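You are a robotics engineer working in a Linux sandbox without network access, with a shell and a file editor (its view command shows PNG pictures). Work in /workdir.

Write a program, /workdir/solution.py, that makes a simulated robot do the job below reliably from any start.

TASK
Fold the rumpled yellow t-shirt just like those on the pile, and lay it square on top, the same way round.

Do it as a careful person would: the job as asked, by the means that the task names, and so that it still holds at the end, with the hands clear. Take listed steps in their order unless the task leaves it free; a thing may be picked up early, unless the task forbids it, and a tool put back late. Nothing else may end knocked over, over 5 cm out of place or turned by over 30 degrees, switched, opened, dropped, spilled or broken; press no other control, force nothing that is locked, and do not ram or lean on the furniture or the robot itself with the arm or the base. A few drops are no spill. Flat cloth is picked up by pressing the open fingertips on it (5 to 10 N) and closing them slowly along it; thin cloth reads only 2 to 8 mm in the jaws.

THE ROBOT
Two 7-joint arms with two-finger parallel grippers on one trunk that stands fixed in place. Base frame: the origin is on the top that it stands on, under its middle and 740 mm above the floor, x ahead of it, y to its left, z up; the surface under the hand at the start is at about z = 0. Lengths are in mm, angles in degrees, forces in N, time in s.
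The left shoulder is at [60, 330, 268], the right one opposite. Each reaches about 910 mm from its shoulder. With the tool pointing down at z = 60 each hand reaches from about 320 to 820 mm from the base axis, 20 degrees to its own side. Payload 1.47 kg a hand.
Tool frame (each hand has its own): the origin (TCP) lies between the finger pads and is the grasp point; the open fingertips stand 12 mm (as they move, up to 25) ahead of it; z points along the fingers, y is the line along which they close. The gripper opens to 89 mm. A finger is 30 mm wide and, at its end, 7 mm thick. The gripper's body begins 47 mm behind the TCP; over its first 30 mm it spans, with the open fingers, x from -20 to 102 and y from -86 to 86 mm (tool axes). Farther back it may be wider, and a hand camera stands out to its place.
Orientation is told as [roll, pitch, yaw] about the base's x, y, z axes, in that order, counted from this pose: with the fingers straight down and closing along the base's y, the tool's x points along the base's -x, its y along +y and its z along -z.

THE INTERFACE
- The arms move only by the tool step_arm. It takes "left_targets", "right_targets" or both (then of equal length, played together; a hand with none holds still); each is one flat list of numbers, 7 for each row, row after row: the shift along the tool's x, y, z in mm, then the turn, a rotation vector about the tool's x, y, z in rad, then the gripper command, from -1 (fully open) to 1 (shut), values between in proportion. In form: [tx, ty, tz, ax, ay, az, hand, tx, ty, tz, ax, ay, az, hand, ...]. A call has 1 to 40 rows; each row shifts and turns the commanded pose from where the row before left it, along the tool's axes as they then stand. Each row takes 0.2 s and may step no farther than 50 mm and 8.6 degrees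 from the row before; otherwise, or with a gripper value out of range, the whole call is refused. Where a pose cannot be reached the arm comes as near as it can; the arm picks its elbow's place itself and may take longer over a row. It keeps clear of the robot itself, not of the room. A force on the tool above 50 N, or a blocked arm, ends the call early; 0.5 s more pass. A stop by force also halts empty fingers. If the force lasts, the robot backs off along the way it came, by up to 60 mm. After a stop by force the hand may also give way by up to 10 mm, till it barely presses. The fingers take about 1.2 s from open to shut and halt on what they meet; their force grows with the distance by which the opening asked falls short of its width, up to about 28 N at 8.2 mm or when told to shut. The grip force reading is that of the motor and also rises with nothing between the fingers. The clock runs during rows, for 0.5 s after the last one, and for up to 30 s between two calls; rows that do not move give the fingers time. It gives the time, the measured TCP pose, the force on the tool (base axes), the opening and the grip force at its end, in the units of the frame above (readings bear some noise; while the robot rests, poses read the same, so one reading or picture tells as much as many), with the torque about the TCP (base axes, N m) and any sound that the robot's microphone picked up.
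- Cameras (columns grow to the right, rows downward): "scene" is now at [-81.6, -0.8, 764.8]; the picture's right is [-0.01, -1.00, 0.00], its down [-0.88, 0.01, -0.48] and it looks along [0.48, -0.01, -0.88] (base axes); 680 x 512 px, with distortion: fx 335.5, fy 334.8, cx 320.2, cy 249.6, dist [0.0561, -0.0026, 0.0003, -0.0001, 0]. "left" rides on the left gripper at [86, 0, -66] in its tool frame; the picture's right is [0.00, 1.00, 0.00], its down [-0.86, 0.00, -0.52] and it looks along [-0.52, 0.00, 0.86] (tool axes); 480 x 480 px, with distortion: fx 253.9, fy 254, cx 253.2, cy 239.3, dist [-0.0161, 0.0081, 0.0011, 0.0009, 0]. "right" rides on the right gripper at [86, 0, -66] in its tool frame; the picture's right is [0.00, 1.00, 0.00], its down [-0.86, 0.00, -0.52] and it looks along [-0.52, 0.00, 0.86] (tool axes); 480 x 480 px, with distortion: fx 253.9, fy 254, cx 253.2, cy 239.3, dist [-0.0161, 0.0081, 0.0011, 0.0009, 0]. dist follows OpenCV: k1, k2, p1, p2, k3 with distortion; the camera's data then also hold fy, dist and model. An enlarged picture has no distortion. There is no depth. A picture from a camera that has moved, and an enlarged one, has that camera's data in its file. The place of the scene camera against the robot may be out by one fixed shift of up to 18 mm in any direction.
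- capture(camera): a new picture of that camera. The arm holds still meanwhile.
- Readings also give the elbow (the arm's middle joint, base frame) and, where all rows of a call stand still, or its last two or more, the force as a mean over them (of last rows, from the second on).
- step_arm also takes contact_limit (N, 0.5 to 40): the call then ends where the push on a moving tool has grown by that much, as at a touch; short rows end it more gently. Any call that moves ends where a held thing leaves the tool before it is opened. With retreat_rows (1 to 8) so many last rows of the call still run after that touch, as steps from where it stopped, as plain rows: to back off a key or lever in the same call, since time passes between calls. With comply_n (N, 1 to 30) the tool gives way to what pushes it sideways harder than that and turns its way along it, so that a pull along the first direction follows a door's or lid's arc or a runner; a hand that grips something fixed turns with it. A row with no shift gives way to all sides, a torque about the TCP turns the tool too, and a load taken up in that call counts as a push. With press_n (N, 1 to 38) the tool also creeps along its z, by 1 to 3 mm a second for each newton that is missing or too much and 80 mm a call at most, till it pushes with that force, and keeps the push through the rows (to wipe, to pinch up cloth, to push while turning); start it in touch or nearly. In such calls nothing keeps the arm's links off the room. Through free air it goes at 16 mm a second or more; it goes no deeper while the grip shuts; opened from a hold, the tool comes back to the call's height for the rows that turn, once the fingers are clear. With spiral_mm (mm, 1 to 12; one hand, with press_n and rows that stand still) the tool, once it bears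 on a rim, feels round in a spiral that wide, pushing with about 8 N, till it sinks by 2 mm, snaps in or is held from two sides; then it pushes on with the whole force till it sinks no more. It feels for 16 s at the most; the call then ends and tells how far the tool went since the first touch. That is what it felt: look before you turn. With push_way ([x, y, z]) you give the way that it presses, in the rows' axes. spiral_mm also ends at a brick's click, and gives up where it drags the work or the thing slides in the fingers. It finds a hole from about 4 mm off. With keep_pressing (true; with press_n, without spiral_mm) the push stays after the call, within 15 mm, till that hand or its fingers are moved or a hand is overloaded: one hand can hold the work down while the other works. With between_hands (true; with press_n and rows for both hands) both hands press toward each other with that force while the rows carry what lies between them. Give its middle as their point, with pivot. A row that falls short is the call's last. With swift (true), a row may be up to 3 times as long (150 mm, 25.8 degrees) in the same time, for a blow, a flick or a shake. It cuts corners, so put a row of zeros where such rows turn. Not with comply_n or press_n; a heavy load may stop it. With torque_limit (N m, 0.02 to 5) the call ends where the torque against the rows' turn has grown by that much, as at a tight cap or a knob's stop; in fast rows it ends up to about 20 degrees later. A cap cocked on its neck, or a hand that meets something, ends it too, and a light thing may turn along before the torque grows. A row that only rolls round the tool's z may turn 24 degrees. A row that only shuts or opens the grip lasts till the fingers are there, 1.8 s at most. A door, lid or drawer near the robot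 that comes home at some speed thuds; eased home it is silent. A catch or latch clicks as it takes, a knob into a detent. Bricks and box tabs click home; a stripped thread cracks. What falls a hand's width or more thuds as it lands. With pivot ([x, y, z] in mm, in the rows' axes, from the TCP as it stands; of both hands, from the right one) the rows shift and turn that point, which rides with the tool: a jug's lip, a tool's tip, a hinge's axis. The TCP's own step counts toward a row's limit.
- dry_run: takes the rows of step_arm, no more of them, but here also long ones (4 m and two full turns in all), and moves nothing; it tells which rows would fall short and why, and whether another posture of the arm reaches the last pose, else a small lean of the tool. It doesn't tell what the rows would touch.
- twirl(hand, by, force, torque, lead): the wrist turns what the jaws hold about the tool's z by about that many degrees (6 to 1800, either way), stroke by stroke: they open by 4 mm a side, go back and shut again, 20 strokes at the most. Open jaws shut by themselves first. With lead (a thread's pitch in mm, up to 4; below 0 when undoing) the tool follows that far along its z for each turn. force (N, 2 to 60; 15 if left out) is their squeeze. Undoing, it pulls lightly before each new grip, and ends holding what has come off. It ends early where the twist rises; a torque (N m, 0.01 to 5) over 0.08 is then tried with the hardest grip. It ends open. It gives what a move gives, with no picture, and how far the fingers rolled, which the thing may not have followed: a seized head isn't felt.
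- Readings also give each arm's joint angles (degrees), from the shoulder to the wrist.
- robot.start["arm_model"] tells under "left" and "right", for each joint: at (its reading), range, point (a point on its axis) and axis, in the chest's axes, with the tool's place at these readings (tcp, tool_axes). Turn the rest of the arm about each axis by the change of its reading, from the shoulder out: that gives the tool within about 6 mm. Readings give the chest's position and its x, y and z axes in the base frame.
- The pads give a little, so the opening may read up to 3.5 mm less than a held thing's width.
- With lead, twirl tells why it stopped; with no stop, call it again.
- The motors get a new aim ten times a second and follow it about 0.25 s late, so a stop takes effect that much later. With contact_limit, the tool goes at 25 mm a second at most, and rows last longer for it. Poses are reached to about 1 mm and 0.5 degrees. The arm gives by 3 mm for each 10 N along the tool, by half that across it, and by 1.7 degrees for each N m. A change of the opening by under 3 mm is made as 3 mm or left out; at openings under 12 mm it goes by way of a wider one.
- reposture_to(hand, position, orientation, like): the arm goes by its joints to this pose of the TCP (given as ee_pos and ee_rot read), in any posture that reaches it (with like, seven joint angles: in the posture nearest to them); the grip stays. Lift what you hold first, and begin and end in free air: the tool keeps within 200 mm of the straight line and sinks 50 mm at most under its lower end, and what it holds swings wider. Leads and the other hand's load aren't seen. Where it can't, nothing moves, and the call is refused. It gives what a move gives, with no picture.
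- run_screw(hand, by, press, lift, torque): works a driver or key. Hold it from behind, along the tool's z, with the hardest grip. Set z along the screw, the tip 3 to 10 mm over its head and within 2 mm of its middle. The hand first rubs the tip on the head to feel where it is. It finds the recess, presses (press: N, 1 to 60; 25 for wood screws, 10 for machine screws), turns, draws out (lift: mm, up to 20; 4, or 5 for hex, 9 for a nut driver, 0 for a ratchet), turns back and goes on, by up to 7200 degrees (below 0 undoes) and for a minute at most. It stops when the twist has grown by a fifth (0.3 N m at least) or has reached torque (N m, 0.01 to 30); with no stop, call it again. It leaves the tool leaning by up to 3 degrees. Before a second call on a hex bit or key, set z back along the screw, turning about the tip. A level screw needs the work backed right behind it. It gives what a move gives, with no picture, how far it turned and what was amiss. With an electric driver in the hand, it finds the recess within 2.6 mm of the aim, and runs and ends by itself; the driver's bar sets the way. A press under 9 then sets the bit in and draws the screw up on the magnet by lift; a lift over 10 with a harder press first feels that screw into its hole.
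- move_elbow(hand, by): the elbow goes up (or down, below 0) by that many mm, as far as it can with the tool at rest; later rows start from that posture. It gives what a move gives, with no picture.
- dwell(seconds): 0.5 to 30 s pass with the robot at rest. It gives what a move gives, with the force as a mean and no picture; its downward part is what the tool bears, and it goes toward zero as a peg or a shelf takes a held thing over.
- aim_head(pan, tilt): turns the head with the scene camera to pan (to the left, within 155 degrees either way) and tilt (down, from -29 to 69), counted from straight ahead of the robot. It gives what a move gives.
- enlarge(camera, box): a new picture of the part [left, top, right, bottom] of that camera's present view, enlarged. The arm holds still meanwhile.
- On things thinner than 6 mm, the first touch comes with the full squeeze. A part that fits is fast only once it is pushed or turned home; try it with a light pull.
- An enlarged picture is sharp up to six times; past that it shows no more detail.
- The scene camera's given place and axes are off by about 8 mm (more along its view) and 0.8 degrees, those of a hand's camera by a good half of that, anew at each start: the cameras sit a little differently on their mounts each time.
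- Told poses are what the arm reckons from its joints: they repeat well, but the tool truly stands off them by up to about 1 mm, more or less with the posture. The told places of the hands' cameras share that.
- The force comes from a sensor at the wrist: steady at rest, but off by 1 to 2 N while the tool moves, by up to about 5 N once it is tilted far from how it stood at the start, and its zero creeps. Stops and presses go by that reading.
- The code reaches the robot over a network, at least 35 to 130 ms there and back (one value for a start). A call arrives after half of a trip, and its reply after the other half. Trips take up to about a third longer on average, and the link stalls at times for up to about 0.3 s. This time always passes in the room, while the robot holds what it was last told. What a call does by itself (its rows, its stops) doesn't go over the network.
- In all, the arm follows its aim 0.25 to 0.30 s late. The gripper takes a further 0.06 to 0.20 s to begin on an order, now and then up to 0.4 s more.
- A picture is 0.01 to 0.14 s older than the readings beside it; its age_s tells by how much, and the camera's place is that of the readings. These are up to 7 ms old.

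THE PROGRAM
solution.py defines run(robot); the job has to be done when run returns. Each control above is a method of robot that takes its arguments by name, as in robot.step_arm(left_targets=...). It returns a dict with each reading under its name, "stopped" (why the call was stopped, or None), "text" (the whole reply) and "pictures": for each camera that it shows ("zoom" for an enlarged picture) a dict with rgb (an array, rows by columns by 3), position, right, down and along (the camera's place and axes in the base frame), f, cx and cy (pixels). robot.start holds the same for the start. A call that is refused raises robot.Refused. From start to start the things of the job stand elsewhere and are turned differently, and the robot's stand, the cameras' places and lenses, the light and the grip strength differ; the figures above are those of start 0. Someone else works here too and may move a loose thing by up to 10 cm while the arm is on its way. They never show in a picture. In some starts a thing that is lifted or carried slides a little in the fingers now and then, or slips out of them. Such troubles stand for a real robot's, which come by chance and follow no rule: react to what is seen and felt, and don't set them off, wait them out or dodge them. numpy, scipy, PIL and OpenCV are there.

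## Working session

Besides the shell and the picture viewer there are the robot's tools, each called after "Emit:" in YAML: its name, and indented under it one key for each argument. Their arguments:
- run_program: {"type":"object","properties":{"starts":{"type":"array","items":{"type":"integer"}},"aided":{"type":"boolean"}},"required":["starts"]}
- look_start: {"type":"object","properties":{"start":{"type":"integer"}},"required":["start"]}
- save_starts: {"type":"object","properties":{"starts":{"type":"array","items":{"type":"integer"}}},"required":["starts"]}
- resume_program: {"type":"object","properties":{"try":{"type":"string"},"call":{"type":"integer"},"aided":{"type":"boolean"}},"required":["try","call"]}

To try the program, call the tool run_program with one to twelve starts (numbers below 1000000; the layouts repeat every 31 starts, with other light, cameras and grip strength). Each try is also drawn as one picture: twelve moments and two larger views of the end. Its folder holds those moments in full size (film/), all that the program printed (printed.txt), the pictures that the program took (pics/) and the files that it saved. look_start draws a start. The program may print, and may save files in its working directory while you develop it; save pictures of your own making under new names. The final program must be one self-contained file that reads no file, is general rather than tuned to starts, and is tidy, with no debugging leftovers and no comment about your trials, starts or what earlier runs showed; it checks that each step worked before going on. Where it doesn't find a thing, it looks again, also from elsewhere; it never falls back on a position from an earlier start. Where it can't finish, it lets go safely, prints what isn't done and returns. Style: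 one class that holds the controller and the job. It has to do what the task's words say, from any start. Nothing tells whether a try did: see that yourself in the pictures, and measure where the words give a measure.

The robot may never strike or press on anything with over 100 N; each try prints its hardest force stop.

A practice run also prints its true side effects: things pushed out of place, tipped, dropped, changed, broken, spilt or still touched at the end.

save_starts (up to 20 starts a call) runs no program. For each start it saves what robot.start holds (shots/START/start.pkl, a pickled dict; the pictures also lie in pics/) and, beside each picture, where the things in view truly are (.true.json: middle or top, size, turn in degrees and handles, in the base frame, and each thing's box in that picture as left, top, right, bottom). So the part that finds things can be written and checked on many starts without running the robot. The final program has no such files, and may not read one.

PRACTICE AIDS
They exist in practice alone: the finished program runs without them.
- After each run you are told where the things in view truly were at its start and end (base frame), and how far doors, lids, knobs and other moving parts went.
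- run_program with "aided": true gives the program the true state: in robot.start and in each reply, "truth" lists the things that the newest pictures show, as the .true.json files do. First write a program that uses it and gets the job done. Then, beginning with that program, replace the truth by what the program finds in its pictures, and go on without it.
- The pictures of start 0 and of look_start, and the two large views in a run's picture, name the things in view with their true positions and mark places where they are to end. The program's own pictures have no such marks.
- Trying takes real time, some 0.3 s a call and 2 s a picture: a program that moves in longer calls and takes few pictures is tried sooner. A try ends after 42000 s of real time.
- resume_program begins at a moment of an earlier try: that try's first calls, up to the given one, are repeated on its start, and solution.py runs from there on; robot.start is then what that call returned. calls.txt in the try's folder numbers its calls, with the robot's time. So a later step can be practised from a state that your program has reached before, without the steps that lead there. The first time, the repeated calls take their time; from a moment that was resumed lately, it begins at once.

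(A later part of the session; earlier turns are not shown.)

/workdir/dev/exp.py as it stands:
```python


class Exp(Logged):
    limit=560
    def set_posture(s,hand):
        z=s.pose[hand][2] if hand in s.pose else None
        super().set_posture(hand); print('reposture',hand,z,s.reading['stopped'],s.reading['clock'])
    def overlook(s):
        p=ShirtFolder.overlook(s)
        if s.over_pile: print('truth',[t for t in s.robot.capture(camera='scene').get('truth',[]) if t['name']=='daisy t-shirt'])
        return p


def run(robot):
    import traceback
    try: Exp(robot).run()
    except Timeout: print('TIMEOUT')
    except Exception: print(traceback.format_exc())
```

Emit:
run_program:
  starts: [343,347,350,352,356,357,358,361,362,366,368,371]
  aided: true

```text
start 343: the program ran to its end; ended at 214 s after 107 calls; force stops 0; side effects: none; picture: runs/024_start343/film.png
truly, at the start (base frame, mm): daisy t-shirt middle [269.0, 144.0, 26.0], its own corners (two of the hem, then the upper outer ends) [[285.0, 133.0, 1.0], [268.0, 198.0, 1.0], [257.0, 239.0, 5.0], [312.0, 55.0, 1.0]], the middle of its top edge [301.0, 255.0, 1.0], 24% lying open; folded daisy t-shirt middle [302.0, -238.0, 52.0], turned -59.0 degrees; folded daisy t-shirt middle [303.0, -235.0, 31.0], turned -58.0 degrees; folded daisy t-shirt middle [302.0, -244.0, 10.0], turned -61.0 degrees
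truly, at the end (base frame, mm): daisy t-shirt middle [290.0, -245.0, 76.0], its own corners (two of the hem, then the upper outer ends) [[340.0, -122.0, 72.0], [399.0, -226.0, 66.0], [315.0, -184.0, 75.0], [325.0, -222.0, 71.0]], the middle of its top edge [387.0, -195.0, 64.0], 27% lying open; folded daisy t-shirt middle [302.0, -238.0, 52.0], turned -59.0 degrees; folded daisy t-shirt middle [303.0, -235.0, 31.0], turned -58.0 degrees; folded daisy t-shirt middle [302.0, -244.0, 10.0], turned -61.0 degrees

start 347: the program ran to its end; ended at 191 s after 96 calls; force stops 0; side effects: none; picture: runs/024_start347/film.png
truly, at the start (base frame, mm): daisy t-shirt middle [173.0, 52.0, 26.0], its own corners (two of the hem, then the upper outer ends) [[192.0, 56.0, 1.0], [131.0, 85.0, 1.0], [93.0, 102.0, 5.0], [269.0, 28.0, 1.0]], the middle of its top edge [109.0, 147.0, 1.0], 24% lying open; folded daisy t-shirt middle [515.0, -295.0, 52.0], turned -69.0 degrees; folded daisy t-shirt middle [515.0, -288.0, 31.0], turned -68.0 degrees; folded daisy t-shirt middle [511.0, -294.0, 10.0], turned -71.0 degrees
truly, at the end (base frame, mm): daisy t-shirt middle [502.0, -302.0, 75.0], its own corners (two of the hem, then the upper outer ends) [[563.0, -217.0, 77.0], [624.0, -362.0, 68.0], [522.0, -259.0, 74.0], [556.0, -271.0, 73.0]], the middle of its top edge [614.0, -268.0, 64.0], 29% lying open; folded daisy t-shirt middle [515.0, -295.0, 52.0], turned -69.0 degrees; folded daisy t-shirt middle [515.0, -288.0, 31.0], turned -68.0 degrees; folded daisy t-shirt middle [511.0, -294.0, 10.0], turned -71.0 degrees

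start 350: the program ran to its end; ended at 187 s after 96 calls; force stops 0; side effects: none; picture: runs/024_start350/film.png
truly, at the start (base frame, mm): daisy t-shirt middle [379.0, -25.0, 26.0], its own corners (two of the hem, then the upper outer ends) [[396.0, -33.0, 1.0], [364.0, 26.0, 1.0], [343.0, 63.0, 5.0], [442.0, -101.0, 1.0]], the middle of its top edge [382.0, 90.0, 1.0], 24% lying open; folded daisy t-shirt middle [390.0, -361.0, 52.0], turned -65.0 degrees; folded daisy t-shirt middle [393.0, -359.0, 31.0], turned -64.0 degrees; folded daisy t-shirt middle [391.0, -366.0, 10.0], turned -66.0 degrees
truly, at the end (base frame, mm): daisy t-shirt middle [379.0, -367.0, 75.0], its own corners (two of the hem, then the upper outer ends) [[433.0, -282.0, 72.0], [503.0, -381.0, 67.0], [401.0, -316.0, 77.0], [420.0, -324.0, 69.0]], the middle of its top edge [491.0, -336.0, 64.0], 27% lying open; folded daisy t-shirt middle [390.0, -361.0, 52.0], turned -65.0 degrees; folded daisy t-shirt middle [393.0, -359.0, 31.0], turned -64.0 degrees; folded daisy t-shirt middle [391.0, -366.0, 10.0], turned -66.0 degrees

start 352: the program ran to its end; ended at 217 s after 101 calls; force stops 0; side effects: none; picture: runs/024_start352/film.png
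truly, at the start (base frame, mm): daisy t-shirt middle [328.0, -6.0, 26.0], its own corners (two of the hem, then the upper outer ends) [[314.0, 7.0, 1.0], [323.0, -59.0, 1.0], [329.0, -101.0, 5.0], [296.0, 87.0, 1.0]], the middle of its top edge [283.0, -112.0, 1.0], 24% lying open; folded daisy t-shirt middle [331.0, 433.0, 52.0], turned 117.0 degrees; folded daisy t-shirt middle [329.0, 431.0, 31.0], turned 118.0 degrees; folded daisy t-shirt middle [330.0, 439.0, 10.0], turned 115.0 degrees
truly, at the end (base frame, mm): daisy t-shirt middle [338.0, 434.0, 75.0], its own corners (two of the hem, then the upper outer ends) [[281.0, 341.0, 68.0], [225.0, 431.0, 67.0], [340.0, 373.0, 79.0], [278.0, 416.0, 73.0]], the middle of its top edge [238.0, 383.0, 64.0], 29% lying open; folded daisy t-shirt middle [331.0, 433.0, 52.0], turned 117.0 degrees; folded daisy t-shirt middle [329.0, 431.0, 31.0], turned 118.0 degrees; folded daisy t-shirt middle [330.0, 439.0, 10.0], turned 115.0 degrees

start 356: the program ran to its end; ended at 215 s after 108 calls; force stops 0; side effects: none; picture: runs/024_start356/film.png
truly, at the start (base frame, mm): daisy t-shirt middle [237.0, 88.0, 26.0], its own corners (two of the hem, then the upper outer ends) [[221.0, 98.0, 1.0], [244.0, 35.0, 1.0], [259.0, -4.0, 5.0], [185.0, 172.0, 1.0]], the middle of its top edge [217.0, -25.0, 1.0], 24% lying open; folded daisy t-shirt middle [303.0, 436.0, 52.0], turned 107.0 degrees; folded daisy t-shirt middle [299.0, 429.0, 31.0], turned 108.0 degrees; folded daisy t-shirt middle [302.0, 435.0, 10.0], turned 106.0 degrees
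truly, at the end (base frame, mm): daisy t-shirt middle [307.0, 437.0, 74.0], its own corners (two of the hem, then the upper outer ends) [[234.0, 342.0, 69.0], [194.0, 469.0, 69.0], [264.0, 388.0, 76.0], [262.0, 423.0, 67.0]], the middle of its top edge [203.0, 411.0, 64.0], 29% lying open; folded daisy t-shirt middle [304.0, 436.0, 52.0], turned 107.0 degrees; folded daisy t-shirt middle [299.0, 429.0, 31.0], turned 108.0 degrees; folded daisy t-shirt middle [302.0, 435.0, 10.0], turned 106.0 degrees

start 357: the program ran to its end; ended at 195 s after 102 calls; force stops 0; side effects: none; picture: runs/024_start357/film.png
truly, at the start (base frame, mm): daisy t-shirt middle [266.0, -58.0, 26.0], its own corners (two of the hem, then the upper outer ends) [[285.0, -58.0, 1.0], [232.0, -17.0, 1.0], [198.0, 8.0, 5.0], [355.0, -101.0, 1.0]], the middle of its top edge [222.0, 48.0, 1.0], 24% lying open; folded daisy t-shirt middle [301.0, -444.0, 52.0], turned -94.0 degrees; folded daisy t-shirt middle [307.0, -442.0, 31.0], turned -93.0 degrees; folded daisy t-shirt middle [301.0, -450.0, 10.0], turned -96.0 degrees
truly, at the end (base frame, mm): daisy t-shirt middle [293.0, -443.0, 75.0], its own corners (two of the hem, then the upper outer ends) [[398.0, -367.0, 69.0], [386.0, -512.0, 67.0], [342.0, -408.0, 82.0], [329.0, -425.0, 74.0]], the middle of its top edge [402.0, -459.0, 64.0], 28% lying open; folded daisy t-shirt middle [301.0, -444.0, 52.0], turned -94.0 degrees; folded daisy t-shirt middle [307.0, -442.0, 31.0], turned -93.0 degrees; folded daisy t-shirt middle [301.0, -450.0, 10.0], turned -96.0 degrees

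start 358: the program ran to its end; ended at 243 s after 116 calls; force stops 0; side effects: none; picture: runs/024_start358/film.png
truly, at the start (base frame, mm): daisy t-shirt middle [315.0, -62.0, 26.0], its own corners (two of the hem, then the upper outer ends) [[299.0, -51.0, 1.0], [318.0, -115.0, 1.0], [331.0, -155.0, 5.0], [269.0, 26.0, 1.0]], the middle of its top edge [287.0, -173.0, 1.0], 24% lying open; folded daisy t-shirt middle [391.0, 372.0, 52.0], turned 61.0 degrees; folded daisy t-shirt middle [386.0, 366.0, 31.0], turned 62.0 degrees; folded daisy t-shirt middle [394.0, 369.0, 10.0], turned 60.0 degrees
truly, at the end (base frame, mm): daisy t-shirt middle [396.0, 373.0, 76.0], its own corners (two of the hem, then the upper outer ends) [[298.0, 379.0, 68.0], [351.0, 446.0, 66.0], [334.0, 363.0, 82.0], [325.0, 361.0, 86.0]], the middle of its top edge [303.0, 439.0, 64.0], 27% lying open; folded daisy t-shirt middle [391.0, 372.0, 52.0], turned 61.0 degrees; folded daisy t-shirt middle [386.0, 366.0, 31.0], turned 62.0 degrees; folded daisy t-shirt middle [394.0, 369.0, 10.0], turned 60.0 degrees

start 361: the program ran to its end; ended at 461 s after 217 calls; force stops 0; side effects: none; picture: runs/024_start361/film.png
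truly, at the start (base frame, mm): daisy t-shirt middle [359.0, -89.0, 26.0], its own corners (two of the hem, then the upper outer ends) [[374.0, -101.0, 1.0], [357.0, -36.0, 1.0], [345.0, 5.0, 5.0], [403.0, -178.0, 1.0]], the middle of its top edge [389.0, 21.0, 1.0], 23% lying open; folded daisy t-shirt middle [373.0, -374.0, 52.0], turned -116.0 degrees; folded daisy t-shirt middle [378.0, -369.0, 31.0], turned -115.0 degrees; folded daisy t-shirt middle [370.0, -371.0, 10.0], turned -117.0 degrees
truly, at the end (base frame, mm): daisy t-shirt middle [365.0, -364.0, 76.0], its own corners (two of the hem, then the upper outer ends) [[479.0, -367.0, 67.0], [426.0, -406.0, 77.0], [412.0, -350.0, 82.0], [411.0, -337.0, 80.0]], the middle of its top edge [464.0, -416.0, 64.0], 27% lying open; folded daisy t-shirt middle [373.0, -374.0, 52.0], turned -116.0 degrees; folded daisy t-shirt middle [378.0, -369.0, 31.0], turned -115.0 degrees; folded daisy t-shirt middle [370.0, -371.0, 10.0], turned -117.0 degrees

start 362: the program ran to its end; ended at 373 s after 168 calls; force stops 0; side effects: none; picture: runs/024_start362/film.png
truly, at the start (base frame, mm): daisy t-shirt middle [333.0, 43.0, 26.0], its own corners (two of the hem, then the upper outer ends) [[350.0, 35.0, 1.0], [323.0, 96.0, 1.0], [305.0, 134.0, 5.0], [391.0, -37.0, 1.0]], the middle of its top edge [346.0, 158.0, 1.0], 24% lying open; folded daisy t-shirt middle [396.0, -252.0, 52.0], turned -97.0 degrees; folded daisy t-shirt middle [402.0, -252.0, 31.0], turned -96.0 degrees; folded daisy t-shirt middle [396.0, -260.0, 10.0], turned -98.0 degrees
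truly, at the end (base frame, mm): daisy t-shirt middle [385.0, -252.0, 76.0], its own corners (two of the hem, then the upper outer ends) [[475.0, -188.0, 66.0], [451.0, -305.0, 65.0], [450.0, -219.0, 78.0], [436.0, -262.0, 68.0]], the middle of its top edge [502.0, -262.0, 64.0], 29% lying open; folded daisy t-shirt middle [396.0, -252.0, 52.0], turned -97.0 degrees; folded daisy t-shirt middle [402.0, -252.0, 31.0], turned -96.0 degrees; folded daisy t-shirt middle [396.0, -260.0, 10.0], turned -98.0 degrees

start 366: the program ran to its end; ended at 359 s after 165 calls; force stops 0; side effects: none; picture: runs/024_start366/film.png
truly, at the start (base frame, mm): daisy t-shirt middle [323.0, -15.0, 26.0], its own corners (two of the hem, then the upper outer ends) [[339.0, -26.0, 1.0], [322.0, 39.0, 1.0], [311.0, 80.0, 5.0], [366.0, -104.0, 1.0]], the middle of its top edge [355.0, 96.0, 1.0], 24% lying open; folded daisy t-shirt middle [331.0, -249.0, 52.0], turned -77.0 degrees; folded daisy t-shirt middle [337.0, -240.0, 31.0], turned -75.0 degrees; folded daisy t-shirt middle [333.0, -245.0, 10.0], turned -78.0 degrees
truly, at the end (base frame, mm): daisy t-shirt middle [322.0, -256.0, 75.0], its own corners (two of the hem, then the upper outer ends) [[366.0, -215.0, 81.0], [432.0, -289.0, 67.0], [403.0, -238.0, 65.0], [361.0, -256.0, 74.0]], the middle of its top edge [422.0, -228.0, 64.0], 27% lying open; folded daisy t-shirt middle [331.0, -249.0, 52.0], turned -77.0 degrees; folded daisy t-shirt middle [337.0, -240.0, 31.0], turned -75.0 degrees; folded daisy t-shirt middle [333.0, -245.0, 10.0], turned -78.0 degrees

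start 368: the program ran to its end; ended at 328 s after 145 calls; force stops 2, the hardest at 66 N; side effects: none; picture: runs/024_start368/film.png
truly, at the start (base frame, mm): daisy t-shirt middle [271.0, 116.0, 26.0], its own corners (two of the hem, then the upper outer ends) [[285.0, 104.0, 1.0], [274.0, 170.0, 1.0], [267.0, 211.0, 5.0], [305.0, 24.0, 1.0]], the middle of its top edge [313.0, 223.0, 1.0], 24% lying open; folded daisy t-shirt middle [380.0, -116.0, 52.0], turned -100.0 degrees; folded daisy t-shirt middle [386.0, -119.0, 31.0], turned -99.0 degrees; folded daisy t-shirt middle [379.0, -123.0, 10.0], turned -102.0 degrees
truly, at the end (base frame, mm): daisy t-shirt middle [371.0, -116.0, 76.0], its own corners (two of the hem, then the upper outer ends) [[470.0, -91.0, 75.0], [435.0, -162.0, 73.0], [421.0, -105.0, 82.0], [435.0, -107.0, 73.0]], the middle of its top edge [474.0, -138.0, 64.0], 25% lying open; folded daisy t-shirt middle [380.0, -115.0, 52.0], turned -100.0 degrees; folded daisy t-shirt middle [386.0, -118.0, 31.0], turned -99.0 degrees; folded daisy t-shirt middle [379.0, -123.0, 10.0], turned -102.0 degrees

start 371: the program ran to its end; ended at 251 s after 115 calls; force stops 0; side effects: none; picture: runs/024_start371/film.png
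truly, at the start (base frame, mm): daisy t-shirt middle [351.0, 123.0, 26.0], its own corners (two of the hem, then the upper outer ends) [[370.0, 122.0, 1.0], [320.0, 166.0, 1.0], [288.0, 194.0, 5.0], [436.0, 73.0, 1.0]], the middle of its top edge [316.0, 232.0, 1.0], 24% lying open; folded daisy t-shirt middle [367.0, -325.0, 52.0], turned -63.0 degrees; folded daisy t-shirt middle [369.0, -323.0, 31.0], turned -61.0 degrees; folded daisy t-shirt middle [368.0, -331.0, 10.0], turned -64.0 degrees
truly, at the end (base frame, mm): daisy t-shirt middle [359.0, -330.0, 75.0], its own corners (two of the hem, then the upper outer ends) [[425.0, -246.0, 70.0], [479.0, -357.0, 78.0], [399.0, -277.0, 74.0], [413.0, -330.0, 67.0]], the middle of its top edge [454.0, -283.0, 64.0], 27% lying open; folded daisy t-shirt middle [367.0, -325.0, 52.0], turned -63.0 degrees; folded daisy t-shirt middle [369.0, -323.0, 31.0], turned -61.0 degrees; folded daisy t-shirt middle [368.0, -331.0, 10.0], turned -64.0 degrees
```

```bash
cd /workdir; ls runs | tail -15; for d in runs/024_*; do echo "== $d"; awk '/^t=/{t=$1} /^(CHECK|Starting|TIMEOUT|The shirt|Traceback|STOP)/{print t,$0}' $d/log.txt | cut -c1-200; done
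```

```text
023_start322
023_start324
023_start332
024_start343
024_start347
024_start350
024_start352
024_start356
024_start357
024_start358
024_start361
024_start362
024_start366
024_start368
024_start371
== runs/024_start343
t=213.3 CHECK OK
== runs/024_start347
t=190.8 CHECK OK
== runs/024_start350
t=186.4 CHECK OK
== runs/024_start352
t=217.4 CHECK OK
== runs/024_start356
t=214.4 CHECK OK
== runs/024_start357
t=194.6 CHECK OK
== runs/024_start358
t=243.2 CHECK OK
== runs/024_start361
t=235.2 CHECK FAILED the shirt does not lie square on the pile
t=235.2 Starting over: the shirt does not lie square on the pile.
t=461.0 CHECK OK
== runs/024_start362
t=144.8 Starting over: the folded sides did not leave an even strip.
t=373.2 CHECK OK
== runs/024_start366
t=180.4 Starting over: a side did not go under.
t=358.8 CHECK OK
== runs/024_start368
t=91.2 Starting over: stopped in row 11 (left hand): the force on the tool passed its limit at 65 N (the readings are from after the stop) (hand on the other arm); the commanded pose is now the measur
t=327.5 CHECK OK
== runs/024_start371
t=251.0 CHECK OK
```

```bash
cd /workdir/dev; wc -l core.py job.py log.py exp.py; cat core.py
```

```text
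  659 core.py
  817 job.py
   44 log.py
   18 exp.py
 1538 total
"""Spread out a rumpled t-shirt, fold it like those on the pile and lay it on top."""
import itertools

import cv2
import numpy as np
from scipy import ndimage, optimize
from scipy.spatial.transform import Rotation

HANDS = ("left", "right")
OTHER = {"left": "right", "right": "left"}
SIDE = {"left": 1, "right": -1}
SHOULDER = {"left": np.array([60.0, 330.0]), "right": np.array([60.0, -330.0])}
SHOULDER_Z = 268.0
SHOULDER_MARGIN = 25.0      # the robot keeps this much more room round an upper arm than it fills
FOREARM_CRANK = 12.7        # between the forearm's axis and the line from the elbow to the wrist
OPEN = 88.8                 # widest opening of the jaws
TIP = 24.5                  # how far nearly shut fingertips stand ahead of the TCP
TWIST = 150.0               # how far a wrist may be wound either way
CELL = 2.0                  # size of a cell in the plan views of the table
PLAN_CORNER = np.array([-100.0, -800.0])
PLAN_SHAPE = (550, 800)
HEAD_TILT = 52.0
HAND_CAMERA = np.array([86.0, 0.0, -66.0])
PINCH = 50.0                # opening at which the fingertips are set on cloth
FIRM_GRIP = 2.2             # the least opening at which the jaws hold both layers of the shirt
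DRAW_BACK = 45.0            # how far the fingers are drawn out of a fold
SPLAY = 42.0                # how far a held corner is turned from the line between the hands, at most
DRAW = 330.0                # how far one hand drags the shirt to lay its lower end out
SWAP_RUN = 330.0            # how far the hem is dragged when it is only put down
GRIPS = 12                  # how often the shirt is held up before it is taken afresh
ATTEMPTS = 10
LAST_START = 700.0          # the time after which no new attempt is begun

# The flat shirt, as (from the hem towards the collar, to the left of its middle line).
SHIRT_SIDE = np.array([[0, 159], [258, 160], [255, 200], [338, 253], [392, 138], [427, 62], [440, 50]], float)
SHIRT = np.vstack([SHIRT_SIDE, [[421, 0]], SHIRT_SIDE[::-1] * [1, -1]])
SHIRT_DROP = 450.0          # how far it hangs under the hands when held by its hem
SHOULDER_TIP = np.array([388.0, 145.0])     # where the shoulder meets the sleeve
BY_HEM = (479.0, 14.0)      # where the hands begin and end, counted from the hem, when they lay it out
BY_SHOULDERS = (-40.0, 370.0)
SLEEVE = 320.0              # from the hem to where a sleeve is pinched
DAISY = 278.0               # from the hem to the daisy's middle
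DAISY_AREA = 6200.0
SIDE_CREASE = 85.0          # from the middle line to where a side is pinched
CREASE_ENDS = (14.0, 392.0)
CREASE_TAPER = 4.0          # how much nearer to the middle line the second side is pinched at its shoulder
# For each side in turn: how far inward and how high its crease is lifted, and how far beyond its place it is laid back.
TUCKS = {1: (185.0, 205.0, 14.0), -1: (150.0, 163.0, 4.0)}
TUCK_LEANS = ((45, 0), (45, 20), (45, -20), (33, 0), (20, 0))       # at its end: inward, and along the crease
STRIP_WIDTH = 170.0         # of the shirt with both sides folded under
CROSS_CREASE = 206.0        # from the hem to the last crease
CROSS_GRIP = 36.0           # how far inside the folded sides that crease is pinched
CROSS_ROLL = 11.0           # how far the hands then roll, so that the hanging sides stay shut

# A folded shirt: its whole size, that of its flat top, and where the daisy is on it.
PILE_SIZE = (229.0, 189.0)
FOLDED_SIZE = (216.0, 175.0)
DAISY_OFFSET = 46.0
PILE_TOP = 55.0
LAID_HEIGHT = 30.0          # from the pile's top to the outline of the shirt that is laid on it
PATS = (50.0, 8.0)          # how far ahead of the pile's middle that shirt is patted down
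# The fingertips' way as they draw the doubled shirt over the pile: ahead of its middle, over its top, share of the lean.
LANDING = ((135, 180, 0), (60, 140, 0.1), (-35, 62, 0.55), (-92, 20, 1))
FOLDED_OUTLINE = np.array([[-0.5, -0.5], [0.43, -0.5], [0.5, -0.3], [0.5, 0.3], [0.43, 0.5], [-0.5, 0.5]])


def unit(degrees):
    a = np.radians(degrees)
    return np.stack([np.cos(a), np.sin(a)], -1)


def bearing(v):
    v = np.asarray(v, float)
    return np.degrees(np.arctan2(v[..., 1], v[..., 0]))


def wrap(degrees):
    return (degrees + 180.0) % 360.0 - 180.0


def length(v):
    return np.linalg.norm(v, axis=-1)


def at_height(points, z):
    points = np.asarray(points, float)
    return np.concatenate([points, np.broadcast_to(z, points.shape[:-1])[..., None]], -1)


def placed(points, origin, direction):
    """Points given as (ahead, to the left) in a frame at origin that faces direction."""
    points = np.asarray(points, float)
    return origin + points[..., :1] * unit(direction) + points[..., 1:] * unit(direction + 90)


def local(points, origin, direction):
    """The reverse of placed."""
    return placed(np.asarray(points, float) - origin, 0, -direction)


def rim_points(polygon, spacing):
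    """Evenly spaced points along a clockwise polygon, and the outward direction at each."""
    sides = np.roll(polygon, -1, 0) - polygon
    ends = np.cumsum(length(sides))
    way = np.arange(spacing / 2, ends[-1], spacing)
    side = np.searchsorted(ends, way)
    return polygon[side] + sides[side] * (1 - (ends[side] - way) / length(sides)[side])[:, None], bearing(sides)[side] + 90


def cover(polygon):
    """Points that leave no large part of a polygon out."""
    polygon = np.asarray(polygon, float)
    rim = np.vstack([polygon, rim_points(polygon, 80)[0]])
    return np.vstack([rim, 0.4 * rim[::3] + 0.6 * rim.mean(0)])


class GiveUp(Exception):
    """The job cannot go on."""


class Lost(Exception):
    """A step did not work; the shirt has to be taken up afresh."""


class ShirtFolder:
    def __init__(self, robot):
        self.robot = robot
        self.reading = robot.start
        self.pose = {}
        self.command = {}
        self.camera_error = np.zeros(6)
        self.scene = robot.start["pictures"]["scene"]
        cells = np.stack(np.indices(PLAN_SHAPE), -1)
        self.grid = PLAN_CORNER + CELL * cells
        self.table = None
        self.pile = None
        self.outward = {}
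        self.splay = 0.0
        self.room = self.clear = None
        self.ease, self.aloft = {}, {}
        self.from_pile = None
        self.stage = None
        self.wood = None
        self.way = 1
        self.over_pile = False
        self.pile_grips = itertools.cycle(([-65, 0], [-30, 0], [40, 40], [40, -40]))

    def note(self, *words):
        pass

    # ------------------------------------------------------------------ arms
    # A pose is [x, y, z, heading, lean x, lean y, opening]. The heading is the
    # side that the hand's camera is on, the jaws close across it, and the lean
    # is how far the fingers point away from straight down.

    @staticmethod
    def reach_lean(hand, poses):
        """The lean along the arm that has to be added so that the wrist is neither too far nor too near."""
        offset = poses[..., :2] - SHOULDER[hand]
        radius = length(offset)
        along = offset / radius[..., None]
        angles = np.arange(-60.0, 80.0, 0.25)
        sine, cosine = np.sin(np.radians(angles)), np.cos(np.radians(angles))
        out = radius[..., None] - 247 * sine - 76 * cosine
        wrist = np.hypot(out, poses[..., 2:3] - SHOULDER_Z + 247 * cosine - 76 * sine)
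        least = angles[np.argmin(np.maximum(wrist, 628), -1)]
        most = np.clip(np.minimum(0.45 * (radius - 195), 0.28 * (radius - 195)), -35, 90)
        asked = (poses[..., 4:6] * along).sum(-1)
        return along * (np.clip(asked, least, most) - asked)[..., None]

    def attitude(self, hand, poses):
        lean = np.radians(poses[:, 4:6] + self.reach_lean(hand, poses))
        tilt = Rotation.from_rotvec(np.c_[lean[:, 1], -lean[:, 0], np.zeros(len(lean))])
        return tilt * Rotation.from_euler("z", poses[:, 3], degrees=True) * Rotation.from_euler("x", np.pi)

    def measured(self, hand):
        turn = Rotation.from_euler("xyz", self.reading[hand + "_ee_rot"], degrees=True)
        return np.array(self.reading[hand + "_ee_pos"], float), turn * Rotation.from_euler("y", np.pi)

    def adopt(self, hand):
        """Take the measured pose for the commanded one."""
        position, turn = self.measured(hand)
        fingers = turn.apply([0, 0, 1])
        lean = unit(bearing(fingers)) * np.degrees(np.arccos(np.clip(-fingers[2], -1, 1)))
        upright = Rotation.from_rotvec(np.radians([-lean[1], lean[0], 0])) * turn
        arm = bearing(position[:2] - SHOULDER[hand])
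        guess = self.pose[hand][3] if hand in self.pose else arm + SIDE[hand] * self.reading[hand + "_joint angles"][6]
        heading = guess + wrap(bearing(upright.apply([1, 0, 0])) - guess)
        last = self.pose.get(hand, np.r_[position, heading, lean, OPEN])
        added = self.reach_lean(hand, np.r_[position, last[3:]])
        self.pose[hand] = np.r_[position, heading, lean - added, last[6]]
        self.command[hand] = position, turn

    def goal(self, hand, xy=None, z=None, heading=None, lean=None, opening=None, start=None):
        """The hand's present pose (or start) with some parts changed."""
        pose = np.array(self.pose[hand] if start is None else start)
        for part, value in ((np.s_[:2], xy), (2, z), (3, heading), (np.s_[4:6], lean), (6, opening)):
            if value is not None:
                pose[part] = value
        return pose

    def sample(self, paths, steps):
        """Cut paths of equally many poses into rows that step no farther than allowed."""
        rows = {hand: [] for hand in paths}
        for leg, step in enumerate(np.broadcast_to(steps, len(next(iter(paths.values()))))):
            turn = np.radians(min(8.2 * max(step, 46) / 46, 24))
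            share = np.linspace(0, 1, 41)[:, None]
            ends = {hand: (path[leg - 1] if leg else self.pose[hand], path[leg]) for hand, path in paths.items()}
            cost = np.full(40, 1e-6)
            for hand, (a, b) in ends.items():
                poses = a + share * (b - a)
                turns = self.attitude(hand, poses)
                cost = np.maximum(cost, length(np.diff(poses[:, :3], axis=0)) / step)
                cost = np.maximum(cost, (turns[:-1].inv() * turns[1:]).magnitude() / turn)
            total = np.r_[0, np.cumsum(cost)]
            count = int(np.ceil(total[-1] - 1e-3)) or 1
            share = np.interp(np.arange(1, count + 1) / count * total[-1], total, share[:, 0])[:, None]
            for hand, (a, b) in ends.items():
                rows[hand].extend(a + share * (b - a))
        return {hand: np.array(poses) for hand, poses in rows.items()}

    def targets(self, hand, poses, most=180.0):
        """The rows that lead through poses, each turning by most degrees at most, and the command that they leave."""
        position, turn = self.command[hand]
        rows = []
        for pose, aim in zip(poses, self.attitude(hand, poses)):
            step = (turn.inv() * aim).as_rotvec()
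            step /= max(1, np.degrees(length(step)) / most)
            rows.append(np.r_[turn.inv().apply(pose[:3] - position), step, np.clip(1 - 2 * pose[6] / OPEN, -1, 1)])
            position, turn = pose[:3].copy(), turn * Rotation.from_rotvec(step)
        return np.ravel(rows).tolist(), (position, turn)

    def move(self, paths, steps=46, **options):
        """Move the hands through their poses, together. Returns why the move stopped, or None.

        The steps are the length of a row, for all legs of the paths or for each.
        """
        rows = self.sample({hand: np.atleast_2d(path) for hand, path in paths.items()}, steps)
        if swift := np.max(steps) > 46:
            options["swift"] = True
        for first in range(0, len(next(iter(rows.values()))), 40):
            part = {hand: poses[first:first + 40] for hand, poses in rows.items()}
            orders = {hand: self.targets(hand, poses, 25.5 if swift else 8.5) for hand, poses in part.items()}
            self.reading = self.robot.step_arm(**{hand + "_targets": orders[hand][0] for hand in part}, **options)
            stopped = self.reading["stopped"]
            for hand, poses in part.items():
                self.pose[hand], self.command[hand] = poses[-1].copy(), orders[hand][1]
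                position, turn = self.measured(hand)
                miss = length(position - poses[-1, :3])
                twist = np.degrees((turn.inv() * self.command[hand][1]).magnitude())
                pushed = length(self.force(hand)) > 4
                if stopped or "press_n" in options or miss > (12 if pushed else 2) or twist > 3:
                    self.adopt(hand)
            self.note("move", part, options)
            if stopped:
                return stopped
        return None

    def travel(self, paths, steps=46, tolerance=15):
        """A move that has to arrive."""
        ends = {hand: np.atleast_2d(path)[-1] for hand, path in paths.items()}
        stopped = self.move(paths, steps)
        if stopped or any(length(self.measured(hand)[0] - end[:3]) > tolerance for hand, end in ends.items()):
            raise Lost(stopped or "a hand did not get to its place")

    def reachable(self, paths):
        """Whether a dry run finds these paths free for the arms."""
        text = self.robot.dry_run(**{hand + "_targets": self.targets(hand, np.atleast_2d(path))[0]
                                     for hand, path in paths.items()})["text"]
        self.note("dry", text[:200], {hand: np.atleast_2d(path)[-1].round().tolist() for hand, path in paths.items()})
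        return "short by" not in text

    def force(self, hand):
        return np.array(self.reading[hand + "_wrist_force"], float)

    def holds(self, hand):
        return self.pose[hand][6] < 1 and self.reading[hand + "_gripper_width"] > 0.7

    def parked(self, hand):
        return np.array([370, 340 * SIDE[hand], 330, 0, 0, 0, 50.0])

    def set_posture(self, hand):
        """Bring the arm to its parking place with the elbow up and the wrist unwound."""
        try:
            self.reading = self.robot.reposture_to(hand=hand, position=self.parked(hand)[:3].tolist(),
                                                   orientation=[0, 0, 180], like=[0, -31, 0, 129, 0, 82, 0])
        except self.robot.Refused as refusal:
            self.note("refused", refusal)
            self.adopt(hand)
            self.move({hand: self.parked(hand)})
        else:
            self.pose[hand] = self.goal(hand, opening=self.reading[hand + "_gripper_width"], start=self.parked(hand))
            self.adopt(hand)

    @staticmethod
    def twist(hand, pose):
        """How far the wrist is wound from its middle."""
        return pose[3] - bearing(pose[:2] - SHOULDER[hand])

    # --------------------------------------------------------------- cameras

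    def project(self, picture, points, error=None):
        """Where points of the base frame show in a picture; its camera's error is the scene camera's unless given."""
< truncated lines 309-416 >
... * (inward @ ray)
                fingers /= length(fingers)
                lean = unit(bearing(fingers)) * np.degrees(np.arccos(-fingers[2]))
                upright = Rotation.from_rotvec(np.radians([-lean[1], lean[0], 0]))
                heading = wrap(2 * bearing(upright.apply(np.cross(ray, fingers)))) / 2
                poses[hand] = np.r_[position, heading, lean, 0]
            self.move(poses, 110)
            picture = self.zoom([poses[hand][:3] + [d, d, 0] for hand in HANDS for d in (-90, 90)])
            sights += [(picture, *sight) for hand in HANDS if (sight := self.find_fingertips(hand, picture))]
        if len(sights) < 2:
            raise GiveUp("the scene camera does not show the fingertips")
        spread = np.r_[10, 10, 12, np.radians([0.6, 0.6, 0.6])]

        def misfit(scaled):
            errors = [(self.project(picture, tip, scaled * spread) - pixel) * 800 / picture["f"]
                      for picture, tip, pixel in sights]
            return np.r_[np.ravel(errors), scaled]

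        fit = optimize.least_squares(misfit, np.zeros(6), loss="soft_l1", f_scale=2)
        self.camera_error = fit.x * spread
        self.note("calibration", np.round(fit.fun, 1), np.round(self.camera_error, 3))

    # ---------------------------------------------------------------- seeing

    @staticmethod
    def hues(rgb):
        """How much redder than green and how much greener than blue each pixel is, and its brightness."""
        light = np.log(cv2.GaussianBlur(rgb.astype(np.float32), (0, 0), 0.7) + 4)
        return light[..., 0] - light[..., 1], light[..., 1] - light[..., 2], light.max(-1)

    def wood_colour(self, rgb, where):
        """The hues of the table top in a part of a plan view."""
        red, green, light = self.hues(rgb)
        bare = where & (green - 0.5 * red < 0.4) & (red > 0.05) & (light > 3.8)
        return np.array([np.median(layer[bare if bare.any() else where]) for layer in (red, green, light)])

    def colours(self, rgb, wood=None):
        """Masks of the yellow cloth and of the daisy's white petals and red middle."""
        red, green, light = self.hues(rgb)
        wood_red, wood_green, wood_light = self.wood if wood is None else wood
        glare = np.maximum(light - 5.42, 0)
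        red, green, light = red - wood_red, green - wood_green, light - wood_light
        yellow = (green - 0.5 * red > np.maximum(0.2 - 0.27 * light, 0.08) - glare) & (light > -1.7)
        white = (red + green < -0.3 * (wood_red + wood_green)) & (light > -0.6)
        heart = (red - green > 0.35) & (red > 0.12) & (light > -0.7)
        return yellow, white, heart

    def find_table(self, picture):
        """Learn the table top's colour and find the straight edges where it ends against the darker floor."""
        plan = self.plan_view(picture, 0)
        self.wood = self.wood_colour(plan, length(self.grid - [300, 0]) < 260)
        red, green, light = (cv2.GaussianBlur(layer - mean, (0, 0), 1.5)
                             for layer, mean in zip(self.hues(plan), self.wood))
        wood = (np.abs(red - 0.5 * green) < 0.09) & (np.abs(green) < 0.2) & (light > -0.9)
        wood = cv2.morphologyEx(wood.astype(np.uint8), cv2.MORPH_OPEN, np.ones((7, 7), np.uint8))
        floor = (red - 0.5 * green > 0.12) | (light < -1.0)
        rim = (cv2.dilate(wood, np.ones((3, 3), np.uint8)) > wood) & (ndimage.distance_transform_edt(~floor) < 5)
        smooth = cv2.GaussianBlur(wood.astype(np.float32), (0, 0), 3)
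        outward = bearing(-np.stack(np.gradient(smooth), -1)[rim])
        points = self.grid[rim] - [250, 0]

        def edge(direction):
            offsets = points[np.abs(wrap(outward - direction)) < 15] @ unit(direction)
            counts = np.convolve(np.bincount((offsets[offsets > 150] / 3).astype(int), minlength=3), [1, 1, 1], "same")
            return counts.max(), 3 * np.argmax(counts) + 1.5

        turn = max(np.arange(0, 90, 0.5), key=lambda a: sum(edge(a + 90 * k)[0] for k in range(4)))
        self.table = np.full(PLAN_SHAPE, 500.0)
        for direction in turn + 90 * np.arange(4):
            support, offset = edge(direction)
            self.note("edge", direction, support, offset)
            if support * CELL > 120:
                self.table = np.minimum(self.table, offset - (self.grid - [250, 0]) @ unit(direction))
        if self.table.min() == 500:
            raise GiveUp("the table's edges are not in sight")

    def pile_outline(self, pile):
        """The outline of the pile as the scene camera sees it against the level of its top."""
        x, y, direction, height = pile
        corners = placed(FOLDED_OUTLINE * FOLDED_SIZE, np.array([x, y]), direction)
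        return self.hull(np.vstack([corners, self.shadow(at_height(corners, 8.0), height)]))

    def find_daisies(self, white, heart):
        labels, _ = ndimage.label(heart & (self.table > 0))
        found = []
        for label in np.flatnonzero(np.bincount(labels.ravel())[1:] * CELL ** 2 > 300) + 1:
            daisy = self.grid[labels == label].mean(0)
            if self.lookup(white, daisy + 30 * unit(np.arange(0, 360, 10))).mean() > 0.7:
                found.append(daisy)
        return found

    def find_pile(self, picture, height):
        """The pile as [x, y, direction of the collar, height], or None. Once known, it is sought near its place."""
        yellow, white, heart = self.colours(self.plan_view(picture, height))
        best, best_quality = None, 0.45
        for daisy in self.find_daisies(white, heart):
            if self.pile is not None and length(daisy - placed([-DAISY_OFFSET, 0], self.pile[:2], self.pile[2])) > 140:
                continue
            cloth = cv2.GaussianBlur((yellow | (length(self.grid - daisy) < 56)).astype(np.float32), (0, 0), 1.2)

            def contrast(place, margin):
                outline = self.pile_outline(np.r_[place, height])
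                rim, outward = rim_points(outline[::-1], 8)
                across = margin * unit(outward)
                step = self.lookup(cloth, rim - across) - self.lookup(cloth, rim + across)
                return step.mean() - 0.01 * length(placed([-DAISY_OFFSET, 0], place[:2], place[2]) - daisy)

            place = max((np.r_[daisy + DAISY_OFFSET * unit(a), a] for a in range(0, 360, 5)),
                        key=lambda guess: contrast(guess, 9))
            for margin in (7, 4):
                place = optimize.minimize(lambda guess: -contrast(guess, margin), place, method="Nelder-Mead", options={
                    "initial_simplex": place + np.vstack([np.zeros(3), np.diag([4, 4, 3])]),
                    "xatol": 0.4, "fatol": 0.002}).x
            quality = contrast(place, 10)
            self.note("pile", np.round(place, 1), round(quality, 2), "daisy", daisy.round())
            if quality > best_quality:
                best, best_quality = np.r_[place, height], quality
        return best

    def arm_balls(self, hand, pose):
        """Balls [x, y, z, radius] that roughly fill the arm and hand at a pose, the elbow being up."""
        frame = self.attitude(hand, pose[None])[0].as_matrix()
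        jaw = pose[6] / 2
        parts = np.array([[0, jaw, 5, 18], [0, -jaw, 5, 18], [0, jaw / 2 + 28, -45, 28], [0, -jaw / 2 - 28, -45, 28],
                          [0, 0, -80, 42], [0, 0, -130, 44], [0, 0, -185, 46], [0, 0, -247, 52],
                          [88, 0, -70, 24], [60, 0, -110, 16], [-50, 0, -120, 26]], float)
        parts[:, :3] = pose[:3] + parts[:, :3] @ frame.T
        shoulder = np.r_[SHOULDER[hand], SHOULDER_Z]
        along = np.r_[unit(bearing(parts[7, :2] - SHOULDER[hand])), 0]
        wrist = parts[7, :3] - 76 * np.cross(np.cross(frame[:, 2], along), frame[:, 2])
        span = np.clip(length(wrist - shoulder), 60, 648)
        rise = np.arctan2(wrist[2] - SHOULDER_Z, (wrist - shoulder) @ along)
        rise += np.arccos((298 ** 2 + span ** 2 - 351 ** 2) / (2 * 298 * span))
        elbow = shoulder + 298 * (np.cos(rise) * along + [0, 0, np.sin(rise)])
        links = [np.c_[np.linspace(a, b, 5), np.full(5, radius)] for a, b, radius in
                 ((wrist, elbow, 56), (elbow, shoulder, 66), (shoulder, shoulder * [1, 1, 0], 72))]
        return np.vstack([parts, *links])

    @staticmethod
    def wrist_bend(balls):
        """How far the wrist in an arm's balls is from straight or bent backward, where the elbow would swing round."""
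        fingers, forearm = balls[4, :3] - balls[7, :3], balls[11, :3] - balls[15, :3]
        outward = bearing(balls[7, :2] - balls[-1, :2])
        ahead, aside = local(fingers[:2], 0, outward)
        bend = bearing([-forearm[2], forearm[:2] @ unit(outward)]) - bearing([-fingers[2], ahead]) - FOREARM_CRANK
        return np.hypot(max(bend, 0), np.degrees(np.arcsin(aside / length(fingers))))

    def clearance(self, left, right):
        """For each stage of the arms' balls, the least gap between them, or to the post, pile or table."""
        gaps = length(left[:, :, None, :3] - right[:, None, :, :3]) - left[:, :, None, 3] - right[:, None, :, 3]
        gaps[:, 16:] -= SHOULDER_MARGIN
        gaps[:, :, 16:] -= SHOULDER_MARGIN
        bodies = np.concatenate(np.broadcast_arrays(left[:, 2:12], right[:, 2:12]), 1)
        from_post = length(bodies[..., :2] - [20, 0]) - 55
        from_pile = np.maximum(self.lookup(self.from_pile, bodies[..., :2]), bodies[..., 2] - self.pile[3])
        from_things = np.minimum.reduce([from_post, from_pile, bodies[..., 2] + 12])
        return np.minimum(gaps.min((1, 2)), (from_things - bodies[..., 3]).min(1))

    def hidden(self, z=4.0):
        """The part of the level at height z that the arms hide from the scene camera."""
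        mask = np.zeros(PLAN_SHAPE, np.uint8)
        eye = self.scene["position"][2]
        for hand in HANDS:
            balls = self.arm_balls(hand, self.pose[hand])
            for ball in balls[balls[:, 2] < eye - 150]:
                centre = self.shadow(ball[:3], z)
                slant = length(ball[:3] - self.scene["position"]) / (eye - ball[2])
                radius = (ball[3] + 6) * (eye - z) / (eye - ball[2]) / CELL
                axes = int(radius * slant), int(radius)
                angle = 90 - bearing(centre - self.scene["position"][:2])
                cv2.ellipse(mask, tuple(int(c) for c in (centre - PLAN_CORNER)[::-1] / CELL), axes, angle, 0, 360, 1, -1)
        return mask > 0

    def pile_shadow(self, z, margin):
        outline = self.shadow(at_height(self.pile_outline(self.pile), self.pile[3]), z)
        return self.inside_by(self.fill(outline)) > -margin

    def see_shirt(self, picture):
        """Masks of the shirt on the table and of what shows of its daisy."""
        yellow, white, heart = self.colours(self.plan_view(picture))
        allowed = (self.table > -40) & ~self.pile_shadow(4.0, 10)
        yellow = self.despeckled(yellow & allowed)
        daisy = self.hugged((white | heart) & allowed & ~self.hidden(), yellow)
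        cloth = cv2.morphologyEx((yellow | daisy).astype(np.uint8), cv2.MORPH_CLOSE, np.ones((5, 5), np.uint8)) > 0
        cloth = ndimage.binary_fill_holes(self.largest(cloth))
        return cloth, daisy & cloth

    def outline(self, mask):
        contours, _ = cv2.findContours(mask.astype(np.uint8), cv2.RETR_EXTERNAL, cv2.CHAIN_APPROX_NONE)
        return PLAN_CORNER + CELL * max(contours, key=len)[:, 0, ::-1]

    def tips(self, mask, radius=44):
        """Corners that stick out of a mask, as (point, outward direction, angle), sharpest first."""
        reach = int(radius / CELL)
        offsets = np.indices((2 * reach + 1,) * 2) - reach
        disc = (np.hypot(*offsets) <= reach).astype(np.float32)
        layers = [cv2.filter2D(mask.astype(np.float32), -1, disc * k / disc.sum()) for k in (1, *offsets)]
        rim = self.outline(mask)
        share, *pull = (self.lookup(layer, rim) for layer in layers)
        found = []
        for i in np.argsort(share):
            if share[i] < 0.42 and all(length(rim[i] - tip[0]) > 50 for tip in found):
                found.append((rim[i], bearing([-pull[0][i], -pull[1][i]]), 360 * share[i]))
        return found

    def match_shirt(self, cloth, frame):
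        """Fit the flat shirt's sides, shoulders and collar to the cloth's edge, starting from a frame.

        Returns [x, y, direction] of the hem's middle and the share of those edges that is matched.
        """
        depth, seen = self.inside_by(cloth), ~self.hidden() & ~self.pile_shadow(4.0, 14)
        rim, outward = rim_points(SHIRT, 10)
        steady = (rim[:, 0] > 380) | ((rim[:, 0] > 60) & (rim[:, 0] < 230))
        rim, outward = rim[steady], outward[steady]

        def score(frames):
            origin, direction = frames[..., None, :2], frames[..., None, 2]
            points, across = placed(rim, origin, direction), 6 * unit(outward + direction)
            inner, outer = self.lookup(depth, points - across), self.lookup(depth, points + across)
            along = np.clip(1.1 - np.abs(inner + outer) / 44, 0, 1) * (inner - outer > 7)
            return (along * self.lookup(seen, points)).mean(-1)

        frames = np.array([np.r_[placed([x, y], frame[:2], frame[2]), frame[2] + a]
                           for x in range(-75, 31, 15) for y in range(-30, 31, 15) for a in range(-9, 10, 3)])
        frames = frames[np.argsort(-score(frames))[:10]]
        nudges = np.indices((3, 3, 3)).reshape(3, -1).T - 1
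        for size in (8, 4, 4, 2, 1):
            middles = placed([300, 0], frames[:, :2], frames[:, 2])[:, None] + size * nudges[:, :2]
            directions = frames[:, 2:] + 0.25 * size * nudges[:, 2]
            trials = np.dstack([placed([-300, 0], middles, directions), directions])
            scores = score(trials)
            frames = trials[np.arange(len(frames)), scores.argmax(1)]
        return frames[scores.max(1).argmax()], scores.max()

    def see_hanging(self):
        """How far the shirt hangs under the hands, and whether its daisy faces the robot."""
        a, b = (self.pose[hand][:3] for hand in HANDS)
        along, heights = np.meshgrid(np.arange(-120, length(b - a) + 120, CELL), np.arange(a[2] + 70, -150, -CELL))
        points = at_height(a[:2] + along[..., None] * unit(bearing(b - a)), heights)
        picture = self.zoom(points[::10, ::10])
        yellow, _, _ = self.colours(self.resample(picture, points))
        yellow &= self.lookup(self.pile_shadow(0.0, 12), self.shadow(points, 0.0)) < 0.5
        cloth = self.largest(self.despeckled(yellow & (heights < a[2])))
        if cloth.sum() * CELL ** 2 < 8000:
            raise Lost("the shirt does not hang from the hands")
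        middle = (np.abs(along - length(b - a) / 2) < 110) & (heights < a[2] - 140)
        radius = self.inside_by(self.hugged(~yellow & middle, cloth)).max()
        self.note("hanging", round(length(b - a)), a[2] - heights[cloth].min(), radius)
        return a[2] - heights[cloth].min(), radius > 29
```

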